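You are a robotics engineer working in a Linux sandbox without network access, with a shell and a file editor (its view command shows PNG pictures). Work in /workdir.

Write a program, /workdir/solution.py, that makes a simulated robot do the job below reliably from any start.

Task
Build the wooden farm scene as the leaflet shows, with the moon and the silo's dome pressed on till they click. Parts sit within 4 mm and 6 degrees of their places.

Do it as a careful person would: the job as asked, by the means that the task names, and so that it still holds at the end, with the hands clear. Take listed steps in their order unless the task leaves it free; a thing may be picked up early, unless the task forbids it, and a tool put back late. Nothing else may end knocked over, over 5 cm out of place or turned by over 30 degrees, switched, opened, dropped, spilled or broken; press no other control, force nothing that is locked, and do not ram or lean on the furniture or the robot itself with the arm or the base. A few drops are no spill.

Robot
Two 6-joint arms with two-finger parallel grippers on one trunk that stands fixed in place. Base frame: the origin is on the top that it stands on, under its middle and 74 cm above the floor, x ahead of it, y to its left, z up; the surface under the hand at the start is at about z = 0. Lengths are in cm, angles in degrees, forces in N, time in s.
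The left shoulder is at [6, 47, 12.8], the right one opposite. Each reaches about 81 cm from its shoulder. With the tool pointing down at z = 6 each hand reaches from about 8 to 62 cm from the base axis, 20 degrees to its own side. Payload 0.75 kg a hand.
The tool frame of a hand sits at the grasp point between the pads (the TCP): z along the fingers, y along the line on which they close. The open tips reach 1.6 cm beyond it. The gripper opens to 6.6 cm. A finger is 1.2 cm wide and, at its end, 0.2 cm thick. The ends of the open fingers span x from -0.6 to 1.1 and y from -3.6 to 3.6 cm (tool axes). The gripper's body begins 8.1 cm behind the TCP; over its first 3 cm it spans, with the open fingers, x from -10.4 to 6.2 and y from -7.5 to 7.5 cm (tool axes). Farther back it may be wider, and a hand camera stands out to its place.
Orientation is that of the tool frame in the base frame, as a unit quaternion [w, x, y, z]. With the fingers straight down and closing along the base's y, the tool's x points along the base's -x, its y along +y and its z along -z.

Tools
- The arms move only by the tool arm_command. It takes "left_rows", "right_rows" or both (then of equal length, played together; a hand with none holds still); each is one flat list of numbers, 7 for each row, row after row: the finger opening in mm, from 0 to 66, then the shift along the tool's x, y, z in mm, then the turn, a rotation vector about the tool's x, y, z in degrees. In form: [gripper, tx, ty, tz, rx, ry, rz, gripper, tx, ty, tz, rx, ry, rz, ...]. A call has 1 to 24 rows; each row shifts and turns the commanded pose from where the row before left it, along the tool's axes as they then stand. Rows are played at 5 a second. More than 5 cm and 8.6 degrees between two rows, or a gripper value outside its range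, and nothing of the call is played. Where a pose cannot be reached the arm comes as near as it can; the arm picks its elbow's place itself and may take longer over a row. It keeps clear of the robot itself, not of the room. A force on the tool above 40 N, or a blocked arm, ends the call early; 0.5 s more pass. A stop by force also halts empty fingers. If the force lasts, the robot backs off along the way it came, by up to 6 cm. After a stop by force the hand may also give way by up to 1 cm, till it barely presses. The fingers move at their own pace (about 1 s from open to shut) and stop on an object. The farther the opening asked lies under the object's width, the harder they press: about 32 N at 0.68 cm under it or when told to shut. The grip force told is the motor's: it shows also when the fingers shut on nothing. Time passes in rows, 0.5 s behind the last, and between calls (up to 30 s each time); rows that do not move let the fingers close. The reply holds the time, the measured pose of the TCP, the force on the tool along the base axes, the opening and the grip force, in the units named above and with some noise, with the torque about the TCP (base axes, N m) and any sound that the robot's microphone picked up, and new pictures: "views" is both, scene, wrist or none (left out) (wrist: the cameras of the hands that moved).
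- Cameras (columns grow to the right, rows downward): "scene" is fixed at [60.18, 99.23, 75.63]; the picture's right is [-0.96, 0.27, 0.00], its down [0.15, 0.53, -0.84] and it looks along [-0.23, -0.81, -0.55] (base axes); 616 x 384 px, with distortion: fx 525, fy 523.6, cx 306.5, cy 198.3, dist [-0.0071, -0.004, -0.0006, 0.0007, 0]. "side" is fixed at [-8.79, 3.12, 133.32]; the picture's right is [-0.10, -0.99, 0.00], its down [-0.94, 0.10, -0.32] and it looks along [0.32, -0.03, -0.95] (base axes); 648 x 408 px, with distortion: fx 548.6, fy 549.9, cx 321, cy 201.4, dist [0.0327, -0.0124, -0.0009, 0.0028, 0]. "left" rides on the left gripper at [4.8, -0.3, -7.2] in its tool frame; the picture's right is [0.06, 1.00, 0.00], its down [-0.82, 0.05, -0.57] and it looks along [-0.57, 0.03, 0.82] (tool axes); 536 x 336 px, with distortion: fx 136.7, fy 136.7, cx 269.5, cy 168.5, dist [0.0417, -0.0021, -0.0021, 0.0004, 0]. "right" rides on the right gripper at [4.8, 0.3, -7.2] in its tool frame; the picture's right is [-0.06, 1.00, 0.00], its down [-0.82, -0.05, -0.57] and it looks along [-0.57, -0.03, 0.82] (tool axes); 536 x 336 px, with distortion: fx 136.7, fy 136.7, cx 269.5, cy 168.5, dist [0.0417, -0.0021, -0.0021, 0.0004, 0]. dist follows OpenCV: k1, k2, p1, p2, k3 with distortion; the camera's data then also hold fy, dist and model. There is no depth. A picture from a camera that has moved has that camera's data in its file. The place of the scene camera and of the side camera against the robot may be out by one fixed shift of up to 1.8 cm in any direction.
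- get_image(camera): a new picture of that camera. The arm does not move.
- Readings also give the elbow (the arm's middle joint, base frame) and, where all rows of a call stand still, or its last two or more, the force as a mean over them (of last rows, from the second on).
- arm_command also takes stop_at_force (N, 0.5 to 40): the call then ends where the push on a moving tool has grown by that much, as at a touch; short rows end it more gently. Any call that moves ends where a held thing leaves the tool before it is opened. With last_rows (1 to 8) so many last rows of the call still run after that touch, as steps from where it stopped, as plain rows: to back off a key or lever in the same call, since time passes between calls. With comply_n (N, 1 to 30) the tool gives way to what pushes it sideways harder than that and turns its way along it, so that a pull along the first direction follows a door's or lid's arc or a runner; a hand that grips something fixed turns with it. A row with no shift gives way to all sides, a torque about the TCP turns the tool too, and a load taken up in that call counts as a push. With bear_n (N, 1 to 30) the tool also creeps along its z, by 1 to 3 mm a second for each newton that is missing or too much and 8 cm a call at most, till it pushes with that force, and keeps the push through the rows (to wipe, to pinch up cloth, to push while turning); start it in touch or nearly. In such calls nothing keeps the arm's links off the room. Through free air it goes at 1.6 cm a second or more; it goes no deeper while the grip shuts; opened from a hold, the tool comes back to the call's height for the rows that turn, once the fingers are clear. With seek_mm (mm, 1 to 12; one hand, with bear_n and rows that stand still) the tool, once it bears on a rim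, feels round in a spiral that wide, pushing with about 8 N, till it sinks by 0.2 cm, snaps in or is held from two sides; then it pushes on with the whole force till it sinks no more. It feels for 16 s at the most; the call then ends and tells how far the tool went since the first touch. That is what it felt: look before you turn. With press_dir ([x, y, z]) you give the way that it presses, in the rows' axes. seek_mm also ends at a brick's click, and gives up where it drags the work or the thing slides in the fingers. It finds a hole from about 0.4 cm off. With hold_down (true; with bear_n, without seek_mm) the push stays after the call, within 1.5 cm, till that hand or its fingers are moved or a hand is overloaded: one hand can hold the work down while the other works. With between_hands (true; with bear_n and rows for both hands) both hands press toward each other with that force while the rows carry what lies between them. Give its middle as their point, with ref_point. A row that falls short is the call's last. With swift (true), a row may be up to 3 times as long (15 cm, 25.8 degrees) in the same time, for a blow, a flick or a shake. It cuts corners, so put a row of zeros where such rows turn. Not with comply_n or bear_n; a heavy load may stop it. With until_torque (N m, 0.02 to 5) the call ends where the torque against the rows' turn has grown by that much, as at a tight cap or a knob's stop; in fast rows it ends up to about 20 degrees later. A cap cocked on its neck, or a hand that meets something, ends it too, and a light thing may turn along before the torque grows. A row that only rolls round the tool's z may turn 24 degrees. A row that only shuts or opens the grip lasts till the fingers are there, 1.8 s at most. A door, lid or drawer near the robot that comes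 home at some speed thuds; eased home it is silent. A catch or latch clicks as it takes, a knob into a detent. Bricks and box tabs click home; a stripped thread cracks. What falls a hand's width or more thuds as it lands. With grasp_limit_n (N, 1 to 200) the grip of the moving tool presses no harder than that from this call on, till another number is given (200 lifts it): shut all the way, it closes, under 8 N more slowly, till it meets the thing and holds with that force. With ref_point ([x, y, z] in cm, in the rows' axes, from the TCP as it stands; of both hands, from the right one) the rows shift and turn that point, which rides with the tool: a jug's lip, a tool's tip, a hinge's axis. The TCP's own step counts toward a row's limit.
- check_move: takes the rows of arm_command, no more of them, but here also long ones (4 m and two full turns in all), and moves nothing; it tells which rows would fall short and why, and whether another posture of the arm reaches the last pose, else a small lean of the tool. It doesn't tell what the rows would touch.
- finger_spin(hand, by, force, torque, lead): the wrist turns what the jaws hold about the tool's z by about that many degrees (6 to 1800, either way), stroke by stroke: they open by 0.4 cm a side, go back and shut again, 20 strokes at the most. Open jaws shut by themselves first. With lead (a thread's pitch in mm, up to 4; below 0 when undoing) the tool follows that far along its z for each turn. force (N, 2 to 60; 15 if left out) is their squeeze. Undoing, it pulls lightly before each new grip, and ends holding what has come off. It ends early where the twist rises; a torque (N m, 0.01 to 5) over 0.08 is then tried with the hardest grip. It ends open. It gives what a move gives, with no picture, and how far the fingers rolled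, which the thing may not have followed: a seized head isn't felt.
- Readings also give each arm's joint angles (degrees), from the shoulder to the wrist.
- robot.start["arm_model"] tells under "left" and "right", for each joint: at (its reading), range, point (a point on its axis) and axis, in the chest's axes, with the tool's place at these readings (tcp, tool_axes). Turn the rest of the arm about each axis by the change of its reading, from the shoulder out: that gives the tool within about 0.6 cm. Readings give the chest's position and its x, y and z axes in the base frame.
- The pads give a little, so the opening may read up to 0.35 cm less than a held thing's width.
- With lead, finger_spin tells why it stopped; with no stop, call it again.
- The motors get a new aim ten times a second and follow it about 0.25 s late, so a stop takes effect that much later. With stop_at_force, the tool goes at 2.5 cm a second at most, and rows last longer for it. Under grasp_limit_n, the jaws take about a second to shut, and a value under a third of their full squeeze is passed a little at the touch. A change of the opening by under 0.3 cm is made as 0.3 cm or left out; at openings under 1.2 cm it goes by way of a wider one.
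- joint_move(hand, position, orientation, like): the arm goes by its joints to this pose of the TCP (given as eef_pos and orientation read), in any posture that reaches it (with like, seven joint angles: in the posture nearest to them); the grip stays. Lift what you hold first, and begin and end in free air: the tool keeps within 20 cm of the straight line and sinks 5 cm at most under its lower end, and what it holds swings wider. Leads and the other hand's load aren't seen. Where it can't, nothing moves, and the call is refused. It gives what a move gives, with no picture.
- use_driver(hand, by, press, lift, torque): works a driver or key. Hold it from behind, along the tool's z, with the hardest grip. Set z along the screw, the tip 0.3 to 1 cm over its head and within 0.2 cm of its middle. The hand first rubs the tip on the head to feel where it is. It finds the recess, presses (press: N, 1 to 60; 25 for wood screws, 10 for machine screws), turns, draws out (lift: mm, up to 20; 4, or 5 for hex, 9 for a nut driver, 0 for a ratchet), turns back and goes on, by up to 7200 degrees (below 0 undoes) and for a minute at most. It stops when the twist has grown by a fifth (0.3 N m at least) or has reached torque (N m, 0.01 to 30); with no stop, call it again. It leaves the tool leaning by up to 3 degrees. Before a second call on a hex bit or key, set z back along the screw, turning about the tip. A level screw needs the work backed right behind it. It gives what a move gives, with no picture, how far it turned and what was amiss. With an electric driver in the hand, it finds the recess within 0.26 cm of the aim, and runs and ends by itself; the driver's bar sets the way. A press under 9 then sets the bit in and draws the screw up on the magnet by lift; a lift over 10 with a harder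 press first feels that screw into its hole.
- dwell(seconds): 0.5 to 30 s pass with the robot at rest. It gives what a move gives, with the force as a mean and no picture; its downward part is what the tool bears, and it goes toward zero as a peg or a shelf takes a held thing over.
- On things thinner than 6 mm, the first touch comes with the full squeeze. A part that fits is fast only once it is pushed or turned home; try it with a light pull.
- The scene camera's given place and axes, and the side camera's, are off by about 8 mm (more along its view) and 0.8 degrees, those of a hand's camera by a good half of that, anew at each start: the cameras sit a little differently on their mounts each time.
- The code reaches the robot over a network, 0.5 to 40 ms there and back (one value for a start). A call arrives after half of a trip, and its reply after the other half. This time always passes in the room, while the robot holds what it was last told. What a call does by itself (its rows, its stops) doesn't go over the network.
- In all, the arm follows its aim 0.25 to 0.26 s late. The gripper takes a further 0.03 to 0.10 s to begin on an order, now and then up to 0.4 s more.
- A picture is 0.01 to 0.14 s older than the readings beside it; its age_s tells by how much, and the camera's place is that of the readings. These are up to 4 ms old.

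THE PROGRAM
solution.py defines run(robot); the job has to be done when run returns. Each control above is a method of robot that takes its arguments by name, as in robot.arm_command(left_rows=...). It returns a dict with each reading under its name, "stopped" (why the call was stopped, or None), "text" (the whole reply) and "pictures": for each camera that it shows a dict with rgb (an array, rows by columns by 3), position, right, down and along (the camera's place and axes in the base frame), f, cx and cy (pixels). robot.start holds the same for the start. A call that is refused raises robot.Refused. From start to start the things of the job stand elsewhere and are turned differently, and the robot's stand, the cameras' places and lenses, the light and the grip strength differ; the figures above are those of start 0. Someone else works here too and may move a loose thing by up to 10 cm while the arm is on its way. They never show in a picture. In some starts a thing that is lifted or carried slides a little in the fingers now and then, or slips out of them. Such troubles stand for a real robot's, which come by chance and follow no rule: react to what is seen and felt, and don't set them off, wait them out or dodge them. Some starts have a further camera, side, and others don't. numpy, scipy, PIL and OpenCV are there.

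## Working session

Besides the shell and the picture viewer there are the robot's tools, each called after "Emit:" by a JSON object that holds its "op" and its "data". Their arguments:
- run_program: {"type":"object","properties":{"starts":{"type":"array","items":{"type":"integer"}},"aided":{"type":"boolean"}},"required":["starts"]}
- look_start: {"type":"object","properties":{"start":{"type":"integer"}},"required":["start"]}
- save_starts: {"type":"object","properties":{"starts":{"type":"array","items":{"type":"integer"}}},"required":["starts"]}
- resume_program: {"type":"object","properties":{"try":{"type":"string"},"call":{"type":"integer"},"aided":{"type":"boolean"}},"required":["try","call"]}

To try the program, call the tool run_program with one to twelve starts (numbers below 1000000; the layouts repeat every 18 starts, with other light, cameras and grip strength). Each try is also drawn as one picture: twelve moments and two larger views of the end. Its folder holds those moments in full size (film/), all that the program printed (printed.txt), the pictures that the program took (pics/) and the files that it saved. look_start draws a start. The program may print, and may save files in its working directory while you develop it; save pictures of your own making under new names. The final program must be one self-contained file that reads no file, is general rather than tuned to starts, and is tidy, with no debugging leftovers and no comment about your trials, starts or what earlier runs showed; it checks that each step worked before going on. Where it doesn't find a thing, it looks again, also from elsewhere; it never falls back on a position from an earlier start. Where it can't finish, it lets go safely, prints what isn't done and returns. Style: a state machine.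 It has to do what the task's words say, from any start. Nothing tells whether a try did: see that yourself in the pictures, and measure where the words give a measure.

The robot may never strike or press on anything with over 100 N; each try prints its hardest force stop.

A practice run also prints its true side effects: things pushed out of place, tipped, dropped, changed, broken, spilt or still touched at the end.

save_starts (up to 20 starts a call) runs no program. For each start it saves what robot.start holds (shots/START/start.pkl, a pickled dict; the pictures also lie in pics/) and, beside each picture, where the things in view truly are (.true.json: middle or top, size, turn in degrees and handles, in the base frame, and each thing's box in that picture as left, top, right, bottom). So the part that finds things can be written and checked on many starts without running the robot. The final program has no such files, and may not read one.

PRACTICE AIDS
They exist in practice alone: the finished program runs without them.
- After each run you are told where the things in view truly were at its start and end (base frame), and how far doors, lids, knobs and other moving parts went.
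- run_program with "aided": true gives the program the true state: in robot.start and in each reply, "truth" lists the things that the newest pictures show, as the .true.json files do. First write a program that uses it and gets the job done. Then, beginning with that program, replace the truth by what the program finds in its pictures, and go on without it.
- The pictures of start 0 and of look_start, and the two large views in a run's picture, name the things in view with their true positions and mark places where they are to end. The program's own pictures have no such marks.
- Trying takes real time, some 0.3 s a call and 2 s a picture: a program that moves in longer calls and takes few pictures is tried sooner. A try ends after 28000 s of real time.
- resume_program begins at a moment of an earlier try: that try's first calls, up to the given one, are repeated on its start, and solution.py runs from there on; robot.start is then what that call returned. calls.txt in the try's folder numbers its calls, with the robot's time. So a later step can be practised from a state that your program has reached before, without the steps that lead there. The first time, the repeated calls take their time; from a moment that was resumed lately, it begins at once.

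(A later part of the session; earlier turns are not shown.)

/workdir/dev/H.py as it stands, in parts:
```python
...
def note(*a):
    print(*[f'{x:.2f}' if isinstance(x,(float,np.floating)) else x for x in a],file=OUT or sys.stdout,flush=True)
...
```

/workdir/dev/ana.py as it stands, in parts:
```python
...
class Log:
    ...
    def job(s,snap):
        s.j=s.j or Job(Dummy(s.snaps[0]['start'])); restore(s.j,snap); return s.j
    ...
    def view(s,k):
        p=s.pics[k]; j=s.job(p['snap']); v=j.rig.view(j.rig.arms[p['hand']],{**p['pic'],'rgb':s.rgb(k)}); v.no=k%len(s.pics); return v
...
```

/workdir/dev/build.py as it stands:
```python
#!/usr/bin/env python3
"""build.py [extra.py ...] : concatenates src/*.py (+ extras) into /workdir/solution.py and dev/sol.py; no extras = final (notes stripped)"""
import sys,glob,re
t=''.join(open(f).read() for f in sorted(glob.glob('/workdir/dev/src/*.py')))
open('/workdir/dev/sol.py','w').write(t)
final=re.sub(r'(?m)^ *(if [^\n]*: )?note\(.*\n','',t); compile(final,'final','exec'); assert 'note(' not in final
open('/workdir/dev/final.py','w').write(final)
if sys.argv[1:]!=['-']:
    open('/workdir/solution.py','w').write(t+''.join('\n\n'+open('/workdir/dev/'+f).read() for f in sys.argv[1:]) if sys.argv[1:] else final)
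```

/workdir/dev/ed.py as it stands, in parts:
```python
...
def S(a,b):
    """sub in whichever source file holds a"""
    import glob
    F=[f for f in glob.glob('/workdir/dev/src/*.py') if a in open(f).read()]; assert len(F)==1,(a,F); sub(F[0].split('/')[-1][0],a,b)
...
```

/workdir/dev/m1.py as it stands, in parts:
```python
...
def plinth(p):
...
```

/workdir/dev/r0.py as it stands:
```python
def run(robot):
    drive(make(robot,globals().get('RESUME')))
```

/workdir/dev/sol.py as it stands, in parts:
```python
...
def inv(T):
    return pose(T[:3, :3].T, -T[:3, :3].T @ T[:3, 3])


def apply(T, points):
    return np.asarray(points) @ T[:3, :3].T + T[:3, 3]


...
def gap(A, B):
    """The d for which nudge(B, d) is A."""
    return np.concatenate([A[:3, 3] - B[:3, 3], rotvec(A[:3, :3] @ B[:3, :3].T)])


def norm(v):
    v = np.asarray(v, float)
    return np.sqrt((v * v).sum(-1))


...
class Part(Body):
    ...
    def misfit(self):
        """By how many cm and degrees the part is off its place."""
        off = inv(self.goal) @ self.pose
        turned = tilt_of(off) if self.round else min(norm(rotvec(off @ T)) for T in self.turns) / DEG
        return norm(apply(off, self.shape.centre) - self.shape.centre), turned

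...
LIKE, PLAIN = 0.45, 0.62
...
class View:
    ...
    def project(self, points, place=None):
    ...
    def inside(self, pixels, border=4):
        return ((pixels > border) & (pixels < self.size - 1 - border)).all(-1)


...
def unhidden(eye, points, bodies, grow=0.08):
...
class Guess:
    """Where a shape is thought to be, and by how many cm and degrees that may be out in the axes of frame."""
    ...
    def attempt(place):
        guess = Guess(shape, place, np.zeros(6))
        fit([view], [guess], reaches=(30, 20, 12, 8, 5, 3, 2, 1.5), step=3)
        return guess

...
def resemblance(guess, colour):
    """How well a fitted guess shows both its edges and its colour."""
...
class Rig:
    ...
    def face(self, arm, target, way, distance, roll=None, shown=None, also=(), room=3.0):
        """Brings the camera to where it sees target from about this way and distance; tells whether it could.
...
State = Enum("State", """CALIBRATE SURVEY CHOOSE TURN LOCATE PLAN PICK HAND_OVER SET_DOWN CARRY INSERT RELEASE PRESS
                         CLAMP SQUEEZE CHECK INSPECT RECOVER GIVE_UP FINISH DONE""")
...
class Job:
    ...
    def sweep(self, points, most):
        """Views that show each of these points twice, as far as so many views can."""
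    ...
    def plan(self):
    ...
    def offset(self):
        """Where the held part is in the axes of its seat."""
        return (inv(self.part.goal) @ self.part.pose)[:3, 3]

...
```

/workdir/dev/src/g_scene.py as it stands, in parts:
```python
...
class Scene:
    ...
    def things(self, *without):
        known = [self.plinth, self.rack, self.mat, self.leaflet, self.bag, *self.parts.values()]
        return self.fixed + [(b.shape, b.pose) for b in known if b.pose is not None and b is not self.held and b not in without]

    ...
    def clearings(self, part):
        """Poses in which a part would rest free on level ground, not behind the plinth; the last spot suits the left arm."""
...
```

```bash
cd /workdir/dev; python3 - <<'E'
from ed import *
S('''LIKE, PLAIN = 0.45, 0.62
''','''LIKE, PLAIN = 0.45, 0.62
# The pixels within which a fit looks for edges, round by round: by contrast alone, or by colour first.
APPROACHES = (3, 3, 2, 1.5), (8, 5, 3, 2, 1.5)
''')
S('itertools.product(starts, ((3, 3, 2, 1.5), (8, 5, 3, 2, 1.5)))','itertools.product(starts, APPROACHES)')
S('"""The best of the fits from these poses, by colour first or by contrast alone."""','"""The best of the fits from these poses."""')
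S('''def fit(views, guesses, others=(), reaches=(6, 3, 2, 1.5), step=2):
    """Moves the guesses, and the cameras within their slack, till the edges agree. Returns the cameras' poses."""''',
'''def fit(views, guesses, others, reaches, step=2, places=None):
    """Moves the guesses, and the cameras within their slack, till the edges agree. Returns the cameras' places."""''')
S('''    state = np.concatenate([g.change for g in guesses] + [np.zeros(6 * len(views))])
    places = [view.pose for view in views]
''','''    places = places or [view.pose for view in views]
    state = np.concatenate([g.change for g in guesses] + [gap(place, view.pose) for place, view in zip(places, views)])
''')
S('fit([view], [guess], reaches=(30, 20, 12, 8, 5, 3, 2, 1.5), step=3)','fit([view], [guess], [], (30, 20, 12, 8, 5, 3, 2, 1.5), 3)')
S('''        part, scene = self.part, self.scene
        under = {self.plinth: Guess(self.plinth.shape, self.plinth.pose, (0.4, 0.4, 0.15, 0.3, 0.3, 1))}
        under.setdefault(part.carrier, Guess(part.carrier.shape, part.carrier.pose, part.carrier.play, part.carrier.pose))
        fit(views, list(under.values()), scene.things(part, *under) + [(part.shape, part.pose)], (8, 5, 3, 3))
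        fit(views, [guess, *under.values()], scene.things(part, *under), (3, 2, 1.5))
''','''        def attempt(reaches):
            under = {self.plinth: Guess(self.plinth.shape, self.plinth.pose, (0.4, 0.4, 0.15, 0.3, 0.3, 1))}
            under.setdefault(carrier, Guess(carrier.shape, carrier.pose, carrier.play, carrier.pose))
            return under, fit(views, list(under.values()), others + [(part.shape, part.pose)], reaches)

        part, carrier, scene = self.part, self.part.carrier, self.scene
        others = scene.things(part, carrier, self.plinth)
        under, places = max(map(attempt, APPROACHES), key=lambda found: sum(g.quality for g in found[0].values()))
        fit(views, [guess, *under.values()], others, (3, 2, 1.5), places=places)
''')
S('''        note("gone in" if norm(self.offset) < 0.6 and self.part.misfit[1] < 10 else "NB not in", self.offset, *self.part.misfit)
        return norm(self.offset) < 0.6 and self.part.misfit[1] < 10
''','''        note("gone in" if norm(self.offset) < 0.6 and self.part.misfit[1] < (10 if self.offset[2] < 0.35 else 4) else "NB not in", self.offset, *self.part.misfit)
        return norm(self.offset) < 0.6 and self.part.misfit[1] < (10 if self.offset[2] < 0.35 else 4)
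''')
S('"""Looks whether the part has sunk into its seat, rather than given way in the fingers."""','"""Looks whether the part has sunk into its seat, rather than jammed or given way in the fingers."""')
# weak matches
S('''        self.seated = self.clicked = False
''','''        self.seated = self.clicked = self.doubtful = False
        self.false_leads = []
''')
S('''        return free * (resemblance(guess, part.colour) - 0.06 * bool(number) - sunk)
''','''        misled = sum(norm(lead - spot) < 5 for lead in part.false_leads)
        return free * (resemblance(guess, part.colour) - 0.06 * bool(number) - 0.1 * misled - sunk)
''')
S('''            if buried or resemblance(guess, part.colour) < LIKE:
                return self.look_around()
            part.pose = guess.pose
''','''            merit = resemblance(guess, part.colour)
            if buried or merit < LIKE:
                return self.look_around()
            part.pose, part.doubtful = guess.pose, part.doubtful and merit < PLAIN
''')
S('''                part.pose = found.pop(part)[1]
''','''                merit, part.pose = found.pop(part)
                part.doubtful = merit < PLAIN
''')
S('''        self.last_seen, part.pose = part.centre, place if merit > PLAIN else None
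        raise''','''        self.lose()
        part.pose = place if merit > PLAIN else None
        raise''')
S('''    def look_around(self):
''','''    def lose(self):
        """Forgets where the part is; where it was only a poor match, that was probably something else."""
        part = self.part
        if part.doubtful:
            part.false_leads.append(part.centre)
        if not part.doubtful or part.last_seen is None:
            part.last_seen = part.centre
        part.pose, part.doubtful = None, False

    def look_around(self):
''')
S('self.false_leads = []','self.last_seen, self.false_leads = None, []')
S('self.views, self.viewer, self.last_seen, self.taken_from = [], None, None, None','self.views, self.viewer, self.taken_from = [], None, None')
S('''        likely = norm((points - self.last_seen)[:, :2]) < 16 if self.part else apply(inv(scene.rack.pose), points)[:, 0] > 14
        for region, least in ((likely, PLAIN), (~likely, PLAIN), (likely, LIKE)):
            if scene.missing:
                views += self.sweep(points[region], 14)
''','''        if self.part and self.part.last_seen is not None:
            likely = norm((points - self.part.last_seen)[:, :2]) < 16
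        else:
            likely = apply(inv(scene.rack.pose), points)[:, 0] > 14
        for region, distance, least in ((likely, 26, PLAIN), (~likely, 26, PLAIN), (likely, 21, LIKE)):
            if scene.missing:
                views += self.sweep(points[region], distance)
''')
S('''        if not part.doubtful or part.last_seen is None:
''','''        else:
''')
S('''    def sweep(self, points, most):
        """Views that show each of these points twice, as far as so many views can."""''','''    def sweep(self, points, distance, most=14):
        """Views from about this distance that show each of these points twice, as far as so many views can."""''')
S('rig.face(arm, spot, way, 26, shown','rig.face(arm, spot, way, distance, shown')
S('''                wanted -= view.inside(view.project(points), 20) * unhidden(eye, points, view.screens + others, 0.3) * (norm(points - eye) < 38)
''','''                close = norm(points - eye) < 1.45 * distance
                wanted -= close * view.inside(view.project(points), 20) * unhidden(eye, points, view.screens + others, 0.3)
''')
S('''        self.scene.held = part

    def let_go''','''        self.scene.held, part.doubtful = part, False

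    def let_go''')
S('''        if part:
            return State.PLAN if holders''','''        if part and part.doubtful:
            self.lose()
        if part:
            return State.PLAN if holders''')
E
python3 build.py H.py r0.py; sed -n '/def clearings/,/return \[shift/p' src/g_scene.py; cat > y.py <<'E'
from ana import *
for r,n in (('040_start82','right fir'),('040_start84','tall fir'),('040_start84','moon'),('040_start86','barn'),('040_start88','barn'),('040_start88','moon'),('040_start90','barn'),('040_start90','autumn tree'),('040_start91','house')):
    L=Log(r); s=[s for s in L.snaps if s['state']=='PLAN' and s['part']==n]; j=L.job(s[0]); t=time.time(); j.plan(); print(r,n,j.put.place[:3,3],'was',s[1]['parts'][n]['pose'][:3,3],[c[:3,3].round(1).tolist() for c in j.scene.clearings(j.part)[:120:24]],round(time.time()-t))
E
python3 y.py; grep -h '^plan.*True' ../runs/040*/notes.txt
```

```text
    def clearings(self, part):
        """Poses in which a part would rest free on level ground, not behind the plinth; the last spot suits the left arm."""
        points = self.ground(part, pitch=3)
        room = distance(points + EZ, self.things(part, self.mat)[1:]) - part.shape.radius
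        mat = self.mat.shape.solids[0]
        rim = np.abs((np.abs(apply(inv(self.mat.pose), points) - mat.centre) - (mat.high - mat.centre))[:, :2].max(1))
        merit = np.minimum(room, 5) - norm(points - (28, -24, 0)) / 12
        x, y, z = apply(inv(self.plinth.pose), points).T
        swept = np.minimum(np.hypot(x, y), norm(points - BUILDING_SITE)) < self.plinth.shape.radius + part.shape.radius + 2
        barred = swept if abs(self.askew) > SQUARE else (z > -1) | ((y > 8) & (np.abs(x) < 22))
        merit[(room < 1.5) | (rim < part.shape.radius) | barred] = -np.inf
        spots = []
        while len(spots) < 5 and np.isfinite(merit.max()):
            spots.append(points[merit.argmax()])
            merit[(norm(points - spots[-1]) < 7) | ((len(spots) == 4) & (points[:, 1] < -8))] = -np.inf
        stable = rests(part)[1:2] if part.name in HOLES else rests(part)[:None if tilt_of(part.pose) > 45 else 1]
        return [shift(*spot) @ turn(EZ, yaw) @ rest for rest in stable for spot in spots for yaw in range(0, 360, 15)]
plan right right True 7.35 (0, 0, 3.3)
040_start82 right fir [ 20.89 -26.67   1.81] was [ 20.74 -26.54   1.99] [[23.7, -25.0, 2.4], [29.7, -19.0, 2.4], [29.7, -31.0, 2.4], [14.7, -25.0, 1.8], [11.7, -7.0, 1.8]] 5
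plan right right True 8.36 (0, 0, 3.4)
040_start84 tall fir [ 10.21 -26.13   1.59] was [ 10.2  -25.88   1.52] [[1.6, -25.0, 1.6], [10.6, -4.0, 1.6], [10.6, 5.0, 1.6], [58.6, -40.0, 1.6], [10.6, 14.0, 1.6]] 3
plan right right True 8.88 (0, 0, 0.85)
040_start84 moon [ 18. -16.   0.] was [18.06 -6.82 -0.23] [[18.0, -16.0, 0.0], [24.0, -37.0, 0.6], [33.0, -40.0, 0.6], [18.0, -7.0, 0.0], [18.0, 2.0, 0.0]] 3
plan right right True 4.68 (0, 0, 2.3)
040_start86 barn [ 12. -10.   0.] was [12.01 -9.85 -0.12] [[12.0, -10.0, 0.0], [3.0, -25.0, 0.0], [3.0, -16.0, 0.0], [39.0, -25.0, 0.6], [12.0, 11.0, 0.0]] 1
plan left left True 4.86 (0, 0, 2.3)
040_start88 barn [15. -1.  0.] was [15.04 -1.06 -0.01] [[15.0, -10.0, 0.0], [3.0, -25.0, 0.0], [15.0, -1.0, 0.0], [15.0, -28.0, 0.0], [15.0, 8.0, 0.0]] 1
plan right right True 9.33 (0, 0, 0.85)
040_start88 moon [ 12. -10.   0.] was [12.17 -9.66 -0.12] [[18.0, -25.0, 0.0], [24.0, -40.0, 0.0], [9.0, -28.0, 0.0], [12.0, -10.0, 0.0], [12.0, 11.0, 0.0]] 4
plan right right True 5.19 (0, 0, 2.3)
040_start90 barn [  9. -16.   0.] was [  8.93 -15.91  -0.09] [[9.0, -16.0, 0.0], [6.0, -25.0, 0.0], [54.0, -43.0, 0.0], [63.0, -37.0, 0.0], [9.0, 14.0, 0.0]] 1
plan right right True 7.08 (0, 0, 4)
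040_start90 autumn tree [ 29.51 -25.67   0.95] was [ 11.49 -18.42   0.33] [[24.4, -25.0, 1.0], [33.4, -25.0, 1.0], [18.4, -31.0, 1.0], [27.4, -34.0, 1.0], [9.4, -7.0, 0.4]] 2
plan right right True 4.50 (0, 0, 2.6)
040_start91 house [15. -7.  0.] was [14.82 -6.72 -0.06] [[15.0, -28.0, 0.0], [15.0, -7.0, 0.0], [6.0, -25.0, 0.0], [3.0, -16.0, 0.0], [15.0, 2.0, 0.0]] 1
plan right right True 7.35 (0, 0, 3.3)
plan right right True 8.36 (0, 0, 3.4)
plan right right True 8.87 (0, 0, 0.85)
plan right right True 4.68 (0, 0, 2.3)
plan left left True 4.86 (0, 0, 2.3)
plan right right True 9.33 (0, 0, 0.85)
plan right right True 5.19 (0, 0, 2.3)
plan right right True 6.89 (0, 0, 4)
plan right right True 4.50 (0, 0, 2.6)
```

Emit:
{"op": "run_program", "data": {"starts": [89,93,94,95,96,97,98,99,100,101,102,103]}}

```text
start 89: the program ran to its end; ended at 1842 s after 1402 calls; force stops 0; side effects: none; picture: runs/041_start89/film.png
truly, at the start (base frame, cm): farm plinth middle [37.0, 1.8, 2.5], turned 14.0 degrees; night sky panel middle [51.6, 30.0, 8.4], turned -90.0 degrees; wide hill middle [44.5, 30.0, 5.3], turned -90.0 degrees; dark green hill middle [38.0, 36.5, 3.7], turned -90.0 degrees; ploughed hill middle [38.0, 23.5, 3.4], turned -90.0 degrees; picket fence middle [31.5, 36.0, 2.6], turned -90.0 degrees; picket fence middle [31.5, 25.0, 2.6], turned -90.0 degrees; wooden cow middle [25.0, 30.4, 3.0], turned -90.0 degrees; tall fir middle [45.8, -16.5, 5.0], turned 175.0 degrees; short fir middle [35.2, -26.3, 4.0], turned 37.0 degrees; short fir middle [50.5, -21.4, 4.0], turned 8.0 degrees; autumn tree middle [42.7, -31.4, 3.3], turned 3.0 degrees; wooden barn middle [41.5, -17.0, 2.8], turned -90.0 degrees; barn roof middle [33.0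, -15.0, 2.1], turned 176.0 degrees; wooden house middle [54.0, -33.1, 3.0], turned -18.0 degrees; house roof middle [32.5, -32.0, 2.1], turned 83.0 degrees
truly, at the end (base frame, cm): farm plinth middle [32.1, 0.6, 2.5], turned -86.0 degrees; night sky panel middle [39.5, 1.1, 9.7], turned -86.0 degrees; wide hill middle [37.4, 1.0, 6.6], turned -86.0 degrees; dark green hill middle [34.9, 6.3, 5.0], turned -86.0 degrees; ploughed hill middle [35.8, -4.7, 4.7], turned -86.0 degrees; picket fence middle [24.0, 7.5, 3.9], turned -85.0 degrees; picket fence middle [25.2, -7.5, 3.9], turned -86.0 degrees; wooden cow middle [24.9, 0.3, 4.3], turned -86.0 degrees; tall fir middle [33.5, -9.4, 6.3], turned -174.0 degrees; short fir middle [26.7, 10.2, 5.3], turned 63.0 degrees; short fir middle [28.3, -9.8, 5.3], turned 59.0 degrees; autumn tree middle [28.6, -0.9, 4.5], turned -129.0 degrees; wooden barn middle [30.8, 6.7, 5.4], turned -86.0 degrees; barn roof middle [30.9, 6.7, 8.3], turned 94.0 degrees; wooden house middle [31.1, -4.7, 5.6], turned -85.0 degrees; house roof middle [31.1, -4.7, 8.7], turned 95.0 degrees

start 93: the program ran to its end; ended at 1946 s after 1480 calls; force stops 0; side effects: none; picture: runs/041_start93/film.png
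truly, at the start (base frame, cm): farm plinth middle [35.0, 3.0, 2.5], turned -90.0 degrees; night sky panel middle [51.6, 30.0, 8.4], turned -90.0 degrees; wide hill middle [44.5, 30.0, 5.3], turned -90.0 degrees; dark green hill middle [38.0, 36.5, 3.7], turned -90.0 degrees; ploughed hill middle [38.0, 23.5, 3.4], turned -90.0 degrees; picket fence middle [31.5, 36.0, 2.6], turned -90.0 degrees; picket fence middle [31.5, 25.0, 2.6], turned -90.0 degrees; wooden cow middle [25.0, 30.4, 3.0], turned -90.0 degrees; tall fir middle [50.5, -13.1, 5.0], turned 31.0 degrees; short fir middle [54.3, -36.2, 4.0], turned 101.0 degrees; short fir middle [46.6, -34.1, 4.0], turned 43.0 degrees; autumn tree middle [34.7, -31.0, 3.3], turned -156.0 degrees; wooden barn middle [41.1, -13.7, 2.8], turned 12.0 degrees; barn roof middle [31.6, -13.5, 2.1], turned -15.0 degrees; wooden house middle [53.6, -22.7, 3.0], turned 105.0 degrees; house roof middle [32.3, -36.8, 2.1], turned 81.0 degrees
truly, at the end (base frame, cm): farm plinth middle [35.0, 3.0, 2.5], turned -90.0 degrees; night sky panel middle [42.4, 3.0, 9.7], turned -90.0 degrees; wide hill middle [40.3, 3.0, 6.6], turned -90.0 degrees; dark green hill middle [38.2, 8.5, 5.0], turned -90.0 degrees; ploughed hill middle [38.2, -2.5, 4.7], turned -90.0 degrees; picket fence middle [27.5, 10.5, 3.9], turned 90.0 degrees; picket fence middle [27.4, -4.5, 3.9], turned -90.0 degrees; wooden cow middle [27.8, 3.3, 4.3], turned -90.0 degrees; tall fir middle [35.6, -7.0, 6.3], turned 36.0 degrees; short fir middle [30.4, -7.0, 5.3], turned 144.0 degrees; short fir middle [30.5, 13.0, 5.3], turned 97.0 degrees; autumn tree middle [31.4, 1.8, 4.5], turned -1.0 degrees; wooden barn middle [34.2, 9.2, 5.4], turned -90.0 degrees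; barn roof middle [34.3, 9.2, 8.3], turned -91.0 degrees; wooden house middle [33.6, -2.2, 5.6], turned -90.0 degrees; house roof middle [33.6, -2.2, 8.7], turned -90.0 degrees

start 94: the program ran to its end; ended at 1961 s after 1450 calls; force stops 0; side effects: none; picture: runs/041_start94/film.png
truly, at the start (base frame, cm): farm plinth middle [30.0, -2.0, 2.5], turned -90.0 degrees; night sky panel middle [46.6, 25.0, 8.4], turned -90.0 degrees; wide hill middle [39.5, 25.0, 5.3], turned -90.0 degrees; dark green hill middle [33.0, 31.5, 3.7], turned -90.0 degrees; ploughed hill middle [33.0, 18.5, 3.4], turned -90.0 degrees; picket fence middle [26.5, 31.0, 2.6], turned -90.0 degrees; picket fence middle [26.5, 20.0, 2.6], turned -90.0 degrees; wooden cow middle [20.0, 25.4, 3.0], turned -90.0 degrees; tall fir middle [46.3, 0.8, 5.0], turned 27.0 degrees; short fir middle [32.2, -43.0, 3.4], turned 9.0 degrees; short fir middle [51.0, -31.5, 3.4], turned -61.0 degrees; autumn tree middle [43.9, -39.1, 3.3], turned 171.0 degrees; wooden barn middle [38.4, -20.2, 2.8], turned -132.0 degrees; barn roof middle [28.0, -22.0, 2.1], turned -90.0 degrees; wooden house middle [40.6, -27.4, 3.0], turned -70.0 degrees; house roof middle [24.8, -35.5, 2.1], turned -18.0 degrees
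truly, at the end (base frame, cm): farm plinth middle [30.0, -2.0, 2.5], turned -90.0 degrees; night sky panel middle [37.4, -2.0, 9.7], turned -90.0 degrees; wide hill middle [35.3, -2.0, 6.6], turned -90.0 degrees; dark green hill middle [33.2, 3.5, 5.0], turned -90.0 degrees; ploughed hill middle [33.2, -7.5, 4.7], turned -90.0 degrees; picket fence middle [22.4, 5.5, 3.9], turned -90.0 degrees; picket fence middle [22.4, -9.5, 3.9], turned -90.0 degrees; wooden cow middle [22.8, -1.6, 4.3], turned -91.0 degrees; tall fir middle [30.6, -12.0, 6.3], turned -37.0 degrees; short fir middle [25.4, 8.0, 5.3], turned 141.0 degrees; short fir middle [25.4, -12.0, 5.3], turned -9.0 degrees; autumn tree middle [26.4, -3.2, 4.5], turned -126.0 degrees; wooden barn middle [29.2, 4.3, 5.4], turned -90.0 degrees; barn roof middle [29.2, 4.3, 8.3], turned -90.0 degrees; wooden house middle [28.6, -7.1, 5.6], turned -90.0 degrees; house roof middle [28.6, -7.1, 8.7], turned 90.0 degrees

start 95: the program ran to its end; ended at 1927 s after 1458 calls; force stops 0; side effects: none; picture: runs/041_start95/film.png
truly, at the start (base frame, cm): farm plinth middle [34.7, 1.5, 2.5], turned -89.0 degrees; night sky panel middle [51.0, 28.8, 8.4], turned -89.0 degrees; wide hill middle [43.8, 28.7, 5.3], turned -89.0 degrees; dark green hill middle [37.2, 35.1, 3.7], turned -89.0 degrees; ploughed hill middle [37.4, 22.1, 3.4], turned -89.0 degrees; picket fence middle [30.7, 34.5, 2.6], turned -89.0 degrees; picket fence middle [30.9, 23.5, 2.6], turned -89.0 degrees; wooden cow middle [24.3, 28.7, 3.0], turned -89.0 degrees; tall fir middle [42.7, -17.1, 5.0], turned -56.0 degrees; short fir middle [41.4, -36.0, 4.0], turned 4.0 degrees; short fir middle [56.9, -39.2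, 1.2], turned 144.0 degrees; autumn tree middle [48.1, -34.1, 3.3], turned -17.0 degrees; wooden barn middle [51.2, -12.3, 2.8], turned 100.0 degrees; barn roof middle [26.7, -23.2, 2.1], turned -170.0 degrees; wooden house middle [38.7, -24.9, 3.0], turned -18.0 degrees; house roof middle [32.3, -37.4, 2.1], turned -163.0 degrees
truly, at the end (base frame, cm): farm plinth middle [34.6, 1.7, 2.5], turned -90.0 degrees; night sky panel middle [42.0, 1.8, 9.7], turned -90.0 degrees; wide hill middle [39.9, 1.7, 6.6], turned -90.0 degrees; dark green hill middle [37.7, 7.2, 5.0], turned -90.0 degrees; ploughed hill middle [37.8, -3.8, 4.7], turned -90.0 degrees; picket fence middle [27.0, 9.2, 3.9], turned -89.0 degrees; picket fence middle [27.0, -5.9, 3.9], turned 90.0 degrees; wooden cow middle [27.4, 2.0, 4.3], turned -89.0 degrees; tall fir middle [35.2, -8.3, 6.3], turned -19.0 degrees; short fir middle [29.9, 11.7, 5.3], turned 120.0 degrees; short fir middle [30.0, -8.3, 5.3], turned 61.0 degrees; autumn tree middle [31.0, 0.5, 4.5], turned -101.0 degrees; wooden barn middle [33.8, 7.9, 5.4], turned -90.0 degrees; barn roof middle [33.8, 7.9, 8.3], turned -90.0 degrees; wooden house middle [33.2, -3.5, 5.6], turned -90.0 degrees; house roof middle [33.2, -3.5, 8.7], turned -90.0 degrees

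start 96: the program ran to its end; ended at 1807 s after 1366 calls; force stops 0; side effects: none; picture: runs/041_start96/film.png
truly, at the start (base frame, cm): farm plinth middle [35.0, 3.0, 2.5], turned -90.0 degrees; night sky panel middle [51.6, 30.0, 8.4], turned -90.0 degrees; wide hill middle [44.5, 30.0, 5.3], turned -90.0 degrees; dark green hill middle [38.0, 36.5, 3.7], turned -90.0 degrees; ploughed hill middle [38.0, 23.5, 3.4], turned -90.0 degrees; picket fence middle [31.5, 36.0, 2.6], turned -90.0 degrees; picket fence middle [31.5, 25.0, 2.6], turned -90.0 degrees; wooden cow middle [25.0, 30.4, 3.0], turned -90.0 degrees; tall fir middle [50.3, 1.6, 5.0], turned 171.0 degrees; short fir middle [41.0, -23.4, 4.0], turned 7.0 degrees; short fir middle [44.8, -25.8, 4.0], turned -174.0 degrees; autumn tree middle [52.9, -19.6, 3.3], turned 112.0 degrees; wooden barn middle [50.0, 8.5, 2.8], turned -140.0 degrees; barn roof middle [23.7, -16.1, 2.1], turned -112.0 degrees; wooden house middle [38.1, -34.8, 3.0], turned -79.0 degrees; house roof middle [32.4, -21.6, 2.1], turned 71.0 degrees
truly, at the end (base frame, cm): farm plinth middle [35.0, 3.0, 2.5], turned -90.0 degrees; night sky panel middle [42.5, 3.0, 9.7], turned -90.0 degrees; wide hill middle [40.3, 3.0, 6.6], turned -90.0 degrees; dark green hill middle [38.2, 8.5, 5.0], turned -90.0 degrees; ploughed hill middle [38.3, -2.5, 4.7], turned -90.0 degrees; picket fence middle [27.4, 10.5, 3.9], turned -90.0 degrees; picket fence middle [27.4, -4.5, 3.9], turned -90.0 degrees; wooden cow middle [27.8, 3.4, 4.3], turned -91.0 degrees; tall fir middle [35.6, -7.0, 6.3], turned 105.0 degrees; short fir middle [30.4, 13.1, 5.3], turned 80.0 degrees; short fir middle [30.4, -7.0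, 5.3], turned -135.0 degrees; autumn tree middle [31.4, 1.9, 4.5], turned 95.0 degrees; wooden barn middle [34.2, 9.2, 5.4], turned -90.0 degrees; barn roof middle [34.3, 9.2, 8.3], turned -90.0 degrees; wooden house middle [33.6, -2.2, 5.6], turned -91.0 degrees; house roof middle [33.6, -2.1, 8.7], turned 89.0 degrees

start 97: the program ran to its end; ended at 1879 s after 1435 calls; force stops 0; side effects: none; picture: runs/041_start97/film.png
truly, at the start (base frame, cm): farm plinth middle [29.0, 2.7, 2.5], turned 1.0 degrees; night sky panel middle [46.6, 25.0, 8.4], turned -90.0 degrees; wide hill middle [39.5, 25.0, 5.3], turned -90.0 degrees; dark green hill middle [33.0, 31.5, 3.7], turned -90.0 degrees; ploughed hill middle [33.0, 18.5, 3.4], turned -90.0 degrees; picket fence middle [26.5, 31.0, 2.6], turned -90.0 degrees; picket fence middle [26.5, 20.0, 2.6], turned -90.0 degrees; wooden cow middle [20.0, 25.4, 3.0], turned -90.0 degrees; tall fir middle [49.4, -0.1, 5.0], turned 60.0 degrees; short fir middle [40.7, -32.8, 4.0], turned -81.0 degrees; short fir middle [49.5, -28.4, 4.0], turned 49.0 degrees; autumn tree middle [46.0, -38.8, 3.3], turned -19.0 degrees; wooden barn middle [47.8, -7.2, 2.8], turned 16.0 degrees; barn roof middle [9.6, -27.7, 1.5], turned 99.0 degrees; wooden house middle [32.5, -41.4, 3.0], turned -146.0 degrees; house roof middle [24.9, -28.0, 2.1], turned 2.0 degrees
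truly, at the end (base frame, cm): farm plinth middle [30.5, -2.4, 2.5], turned -89.0 degrees; night sky panel middle [38.0, -2.3, 9.7], turned -89.0 degrees; wide hill middle [35.8, -2.3, 6.6], turned -89.0 degrees; dark green hill middle [33.7, 3.1, 5.0], turned -89.0 degrees; ploughed hill middle [33.9, -7.8, 4.7], turned -89.0 degrees; picket fence middle [22.8, 4.9, 3.9], turned -89.0 degrees; picket fence middle [23.1, -10.1, 3.9], turned -89.0 degrees; wooden cow middle [23.3, -2.2, 4.3], turned -89.0 degrees; tall fir middle [31.3, -12.4, 6.3], turned 7.0 degrees; short fir middle [26.1, -12.5, 5.3], turned -31.0 degrees; short fir middle [25.7, 7.5, 5.3], turned 132.0 degrees; autumn tree middle [27.0, -3.7, 4.5], turned -153.0 degrees; wooden barn middle [29.6, 3.8, 5.4], turned -89.0 degrees; barn roof middle [29.7, 3.8, 8.3], turned -89.0 degrees; wooden house middle [29.3, -7.6, 5.6], turned -89.0 degrees; house roof middle [29.3, -7.6, 8.7], turned 91.0 degrees

start 98: the program ran to its end; ended at 1861 s after 1368 calls; force stops 0; side effects: none; picture: runs/041_start98/film.png
truly, at the start (base frame, cm): farm plinth middle [35.2, 3.5, 2.5], turned -90.0 degrees; night sky panel middle [52.0, 30.4, 8.4], turned -90.0 degrees; wide hill middle [44.9, 30.5, 5.3], turned -90.0 degrees; dark green hill middle [38.4, 37.0, 3.7], turned -90.0 degrees; ploughed hill middle [38.3, 24.0, 3.4], turned -90.0 degrees; picket fence middle [31.9, 36.5, 2.6], turned -90.0 degrees; picket fence middle [31.8, 25.5, 2.6], turned -90.0 degrees; wooden cow middle [25.4, 30.9, 3.0], turned -90.0 degrees; tall fir middle [49.6, -6.7, 5.0], turned 150.0 degrees; short fir middle [44.9, -19.1, 4.0], turned 75.0 degrees; short fir middle [47.8, -37.9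, 3.4], turned 116.0 degrees; autumn tree middle [37.9, -37.7, 2.7], turned 13.0 degrees; wooden barn middle [52.3, 10.9, 2.8], turned -18.0 degrees; barn roof middle [19.3, -17.7, 1.8], turned 144.0 degrees; wooden house middle [56.3, -32.0, 2.8], turned 21.0 degrees; house roof middle [30.6, -35.1, 2.1], turned -76.0 degrees
truly, at the end (base frame, cm): farm plinth middle [35.1, 3.5, 2.5], turned -90.0 degrees; night sky panel middle [42.6, 3.4, 9.7], turned -90.0 degrees; wide hill middle [40.4, 3.5, 6.6], turned -90.0 degrees; dark green hill middle [38.4, 9.0, 5.0], turned -90.0 degrees; ploughed hill middle [38.3, -2.0, 4.7], turned -90.0 degrees; picket fence middle [27.5, 11.0, 3.9], turned -90.0 degrees; picket fence middle [27.5, -4.0, 3.9], turned -90.0 degrees; wooden cow middle [27.9, 3.9, 4.3], turned -90.0 degrees; tall fir middle [35.7, -6.5, 6.3], turned 110.0 degrees; short fir middle [30.6, 13.5, 5.3], turned -6.0 degrees; short fir middle [30.5, -6.5, 5.3], turned -136.0 degrees; autumn tree middle [31.5, 2.3, 4.5], turned -6.0 degrees; wooden barn middle [34.4, 9.7, 5.4], turned -90.0 degrees; barn roof middle [34.4, 9.7, 8.3], turned 89.0 degrees; wooden house middle [33.7, -1.7, 5.6], turned -90.0 degrees; house roof middle [33.8, -1.7, 8.7], turned 89.0 degrees

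start 99: the program ran to its end; ended at 1842 s after 1402 calls; force stops 0; side effects: none; picture: runs/041_start99/film.png
truly, at the start (base frame, cm): farm plinth middle [40.9, -3.5, 2.5], turned -175.0 degrees; night sky panel middle [51.6, 25.0, 8.4], turned -90.0 degrees; wide hill middle [44.5, 25.0, 5.3], turned -90.0 degrees; dark green hill middle [38.0, 31.5, 3.7], turned -90.0 degrees; ploughed hill middle [38.0, 18.5, 3.4], turned -90.0 degrees; picket fence middle [31.5, 31.0, 2.6], turned -90.0 degrees; picket fence middle [31.5, 20.0, 2.6], turned -90.0 degrees; wooden cow middle [25.0, 25.4, 3.0], turned -90.0 degrees; tall fir middle [47.9, -19.8, 5.0], turned 77.0 degrees; short fir middle [51.3, -40.9, 4.0], turned -124.0 degrees; short fir middle [53.5, -30.8, 4.0], turned 140.0 degrees; autumn tree middle [40.5, -39.0, 3.3], turned 57.0 degrees; wooden barn middle [41.5, -22.0, 2.8], turned -90.0 degrees; barn roof middle [33.0, -22.0, 2.1], turned -90.0 degrees; wooden house middle [34.8, -27.9, 3.0], turned 4.0 degrees; house roof middle [19.7, -27.9, 1.8], turned 82.0 degrees
truly, at the end (base frame, cm): farm plinth middle [33.7, -1.2, 2.5], turned -95.0 degrees; night sky panel middle [41.1, -1.9, 9.7], turned -95.0 degrees; wide hill middle [39.0, -1.7, 6.6], turned -95.0 degrees; dark green hill middle [37.4, 3.9, 5.0], turned -95.0 degrees; ploughed hill middle [36.4, -7.0, 4.7], turned -95.0 degrees; picket fence middle [26.8, 7.0, 3.9], turned -95.0 degrees; picket fence middle [25.4, -7.9, 3.9], turned -95.0 degrees; wooden cow middle [26.6, -0.2, 4.3], turned -95.0 degrees; tall fir middle [33.4, -11.2, 6.3], turned 52.0 degrees; short fir middle [30.1, 9.2, 5.3], turned -40.0 degrees; short fir middle [28.2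, -10.7, 5.3], turned 174.0 degrees; autumn tree middle [30.0, -2.1, 4.5], turned -52.0 degrees; wooden barn middle [33.5, 5.1, 5.4], turned -95.0 degrees; barn roof middle [33.5, 5.1, 8.3], turned -95.0 degrees; wooden house middle [31.8, -6.3, 5.6], turned -96.0 degrees; house roof middle [31.8, -6.3, 8.7], turned 84.0 degrees

start 100: the program ran to its end; ended at 864 s after 657 calls; force stops 0; side effects: none; picture: runs/041_start100/film.png
truly, at the start (base frame, cm): farm plinth middle [35.0, 3.0, 2.5], turned -90.0 degrees; night sky panel middle [51.6, 30.0, 8.4], turned -90.0 degrees; wide hill middle [44.5, 30.0, 5.3], turned -90.0 degrees; dark green hill middle [38.0, 36.5, 3.7], turned -90.0 degrees; ploughed hill middle [38.0, 23.5, 3.4], turned -90.0 degrees; picket fence middle [31.5, 36.0, 2.6], turned -90.0 degrees; picket fence middle [31.5, 25.0, 2.6], turned -90.0 degrees; wooden cow middle [25.0, 30.4, 3.0], turned -90.0 degrees; tall fir middle [50.0, -5.0, 5.0], turned 71.0 degrees; short fir middle [40.5, -33.4, 4.0], turned 156.0 degrees; short fir middle [62.7, -31.4, 1.2], turned 67.0 degrees; autumn tree middle [48.8, -34.1, 3.3], turned 120.0 degrees; wooden barn middle [52.5, 13.0, 2.8], turned 161.0 degrees; barn roof middle [33.0, -17.0, 2.1], turned -90.0 degrees; wooden house middle [34.0, -34.7, 3.0], turned 53.0 degrees; house roof middle [19.2, -22.8, 1.7], turned 90.0 degrees
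truly, at the end (base frame, cm): farm plinth middle [34.9, 3.0, 2.5], turned -90.0 degrees; night sky panel middle [42.4, 3.0, 9.7], turned -90.0 degrees; wide hill middle [40.2, 3.0, 6.6], turned -90.0 degrees; dark green hill middle [6.5, -23.2, 2.1], turned 61.0 degrees; ploughed hill middle [38.1, -2.5, 4.7], turned -90.0 degrees; picket fence middle [31.5, 36.0, 2.6], turned -90.0 degrees; picket fence middle [31.5, 25.0, 2.6], turned -90.0 degrees; wooden cow middle [25.0, 30.4, 3.0], turned -90.0 degrees; tall fir middle [50.0, -5.0, 5.0], turned 71.0 degrees; short fir middle [40.5, -33.4, 4.0], turned 156.0 degrees; short fir middle [62.7, -31.4, 1.2], turned 67.0 degrees; autumn tree middle [48.8, -34.1, 3.3], turned 120.0 degrees; wooden barn middle [52.5, 13.0, 2.8], turned 161.0 degrees; barn roof middle [33.0, -17.0, 2.1], turned -90.0 degrees; wooden house middle [34.0, -34.7, 3.0], turned 52.0 degrees; house roof middle [19.1, -22.8, 1.7], turned 90.0 degrees
Stopped because the green hill is not seen in the hand. Not done: green hill, house, silo, barn, house roof, dome, barn roof, tall fir, left fir, right fir, autumn tree, cow, left fence, right fence.

start 101: the program ran to its end; ended at 2130 s after 1605 calls; force stops 0; side effects: none; picture: runs/041_start101/film.png
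truly, at the start (base frame, cm): farm plinth middle [35.0, 3.0, 2.5], turned -90.0 degrees; night sky panel middle [51.6, 30.0, 8.4], turned -90.0 degrees; wide hill middle [44.5, 30.0, 5.3], turned -90.0 degrees; dark green hill middle [38.0, 36.5, 3.7], turned -90.0 degrees; ploughed hill middle [38.0, 23.5, 3.4], turned -90.0 degrees; picket fence middle [31.5, 36.0, 2.6], turned -90.0 degrees; picket fence middle [31.5, 25.0, 2.6], turned -90.0 degrees; wooden cow middle [25.0, 30.4, 3.0], turned -90.0 degrees; tall fir middle [51.7, 3.7, 5.0], turned -118.0 degrees; short fir middle [44.7, -22.8, 4.0], turned -164.0 degrees; short fir middle [47.1, -31.6, 4.0], turned -123.0 degrees; autumn tree middle [53.4, -35.3, 3.3], turned -54.0 degrees; wooden barn middle [38.1, -18.6, 2.8], turned -47.0 degrees; barn roof middle [13.0, -25.7, 1.5], turned -66.0 degrees; wooden house middle [40.4, -28.0, 3.0], turned 29.0 degrees; house roof middle [33.0, -25.5, 2.1], turned -90.0 degrees
truly, at the end (base frame, cm): farm plinth middle [34.5, 2.9, 2.5], turned -90.0 degrees; night sky panel middle [41.9, 2.9, 9.7], turned -90.0 degrees; wide hill middle [39.8, 2.9, 6.6], turned -90.0 degrees; dark green hill middle [37.7, 8.4, 5.0], turned -90.0 degrees; ploughed hill middle [37.7, -2.6, 4.7], turned -90.0 degrees; picket fence middle [26.9, 10.4, 3.9], turned -90.0 degrees; picket fence middle [26.9, -4.6, 3.9], turned -90.0 degrees; wooden cow middle [27.3, 3.2, 4.3], turned -89.0 degrees; tall fir middle [35.1, -7.1, 6.3], turned 176.0 degrees; short fir middle [29.9, -7.1, 5.3], turned -126.0 degrees; short fir middle [29.9, 12.9, 5.3], turned -83.0 degrees; autumn tree middle [30.9, 1.7, 4.5], turned -77.0 degrees; wooden barn middle [33.7, 9.1, 5.4], turned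 -90.0 degrees; barn roof middle [33.7, 9.1, 8.3], turned 90.0 degrees; wooden house middle [33.1, -2.3, 5.6], turned -91.0 degrees; house roof middle [33.1, -2.3, 8.7], turned -92.0 degrees

start 102: the program ran to its end; ended at 2003 s after 1568 calls; force stops 0; side effects: none; picture: runs/041_start102/film.png
truly, at the start (base frame, cm): farm plinth middle [35.0, -2.0, 2.5], turned -90.0 degrees; night sky panel middle [51.6, 25.0, 8.4], turned -90.0 degrees; wide hill middle [44.5, 25.0, 5.3], turned -90.0 degrees; dark green hill middle [38.0, 31.5, 3.7], turned -90.0 degrees; ploughed hill middle [38.0, 18.5, 3.4], turned -90.0 degrees; picket fence middle [31.5, 31.0, 2.6], turned -90.0 degrees; picket fence middle [31.5, 20.0, 2.6], turned -90.0 degrees; wooden cow middle [25.0, 25.4, 3.0], turned -90.0 degrees; tall fir middle [48.6, 0.7, 5.0], turned 174.0 degrees; short fir middle [55.9, -32.6, 3.4], turned -163.0 degrees; short fir middle [45.8, -29.5, 4.0], turned 87.0 degrees; autumn tree middle [41.8, -24.1, 3.3], turned -9.0 degrees; wooden barn middle [33.8, -22.4, 2.8], turned 162.0 degrees; barn roof middle [32.6, -30.2, 2.1], turned -3.0 degrees; wooden house middle [49.6, -40.8, 3.0], turned 114.0 degrees; house roof middle [18.3, -26.4, 1.8], turned 140.0 degrees
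truly, at the end (base frame, cm): farm plinth middle [35.0, -2.0, 2.5], turned -90.0 degrees; night sky panel middle [42.4, -2.0, 9.7], turned -90.0 degrees; wide hill middle [40.3, -2.0, 6.6], turned -90.0 degrees; dark green hill middle [38.1, 3.5, 5.0], turned -90.0 degrees; ploughed hill middle [38.1, -7.5, 4.7], turned -90.0 degrees; picket fence middle [27.3, 5.5, 3.9], turned -90.0 degrees; picket fence middle [27.3, -9.5, 3.9], turned -90.0 degrees; wooden cow middle [27.7, -1.6, 4.3], turned -90.0 degrees; tall fir middle [35.6, -12.0, 6.3], turned 111.0 degrees; short fir middle [30.3, 8.0, 5.3], turned 157.0 degrees; short fir middle [30.4, -12.0, 5.3], turned 129.0 degrees; autumn tree middle [31.3, -3.2, 4.5], turned -36.0 degrees; wooden barn middle [34.1, 4.2, 5.4], turned -90.0 degrees; barn roof middle [34.1, 4.2, 8.3], turned 90.0 degrees; wooden house middle [33.6, -7.2, 5.6], turned -90.0 degrees; house roof middle [33.6, -7.2, 8.7], turned 90.0 degrees

start 103: the program ran to its end; ended at 1789 s after 1370 calls; force stops 0; side effects: none; picture: runs/041_start103/film.png
truly, at the start (base frame, cm): farm plinth middle [35.0, 3.0, 2.5], turned -90.0 degrees; night sky panel middle [51.6, 30.0, 8.4], turned -90.0 degrees; wide hill middle [44.5, 30.0, 5.3], turned -90.0 degrees; dark green hill middle [38.0, 36.5, 3.7], turned -90.0 degrees; ploughed hill middle [38.0, 23.5, 3.4], turned -90.0 degrees; picket fence middle [31.5, 36.0, 2.6], turned -90.0 degrees; picket fence middle [31.5, 25.0, 2.6], turned -90.0 degrees; wooden cow middle [25.0, 30.4, 3.0], turned -90.0 degrees; tall fir middle [48.3, -15.6, 5.0], turned 35.0 degrees; short fir middle [36.0, -33.0, 4.0], turned -86.0 degrees; short fir middle [48.0,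 -29.5, 4.0], turned -5.0 degrees; autumn tree middle [40.9, -36.5, 3.3], turned 167.0 degrees; wooden barn middle [49.4, 9.4, 2.8], turned 143.0 degrees; barn roof middle [29.6, -35.1, 2.1], turned 174.0 degrees; wooden house middle [55.6, -32.6, 2.9], turned 133.0 degrees; house roof middle [32.4, -21.9, 2.1], turned -150.0 degrees
truly, at the end (base frame, cm): farm plinth middle [34.9, 3.0, 2.5], turned -90.0 degrees; night sky panel middle [42.3, 3.0, 9.7], turned -90.0 degrees; wide hill middle [40.2, 3.0, 6.6], turned -90.0 degrees; dark green hill middle [38.1, 8.5, 5.0], turned -90.0 degrees; ploughed hill middle [38.1, -2.5, 4.7], turned -90.0 degrees; picket fence middle [27.3, 10.5, 3.9], turned -89.0 degrees; picket fence middle [27.3, -4.5, 3.9], turned -89.0 degrees; wooden cow middle [27.7, 3.3, 4.3], turned -90.0 degrees; tall fir middle [35.5, -7.0, 6.3], turned 56.0 degrees; short fir middle [30.3, 13.0, 5.3], turned -14.0 degrees; short fir middle [30.3, -7.0, 5.3], turned 39.0 degrees; autumn tree middle [31.2, 1.8, 4.5], turned -142.0 degrees; wooden barn middle [34.0, 9.2, 5.4], turned -90.0 degrees; barn roof middle [34.0, 9.2, 8.3], turned -91.0 degrees; wooden house middle [33.5, -2.2, 5.6], turned -90.0 degrees; house roof middle [33.5, -2.2, 8.7], turned -90.0 degrees
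```

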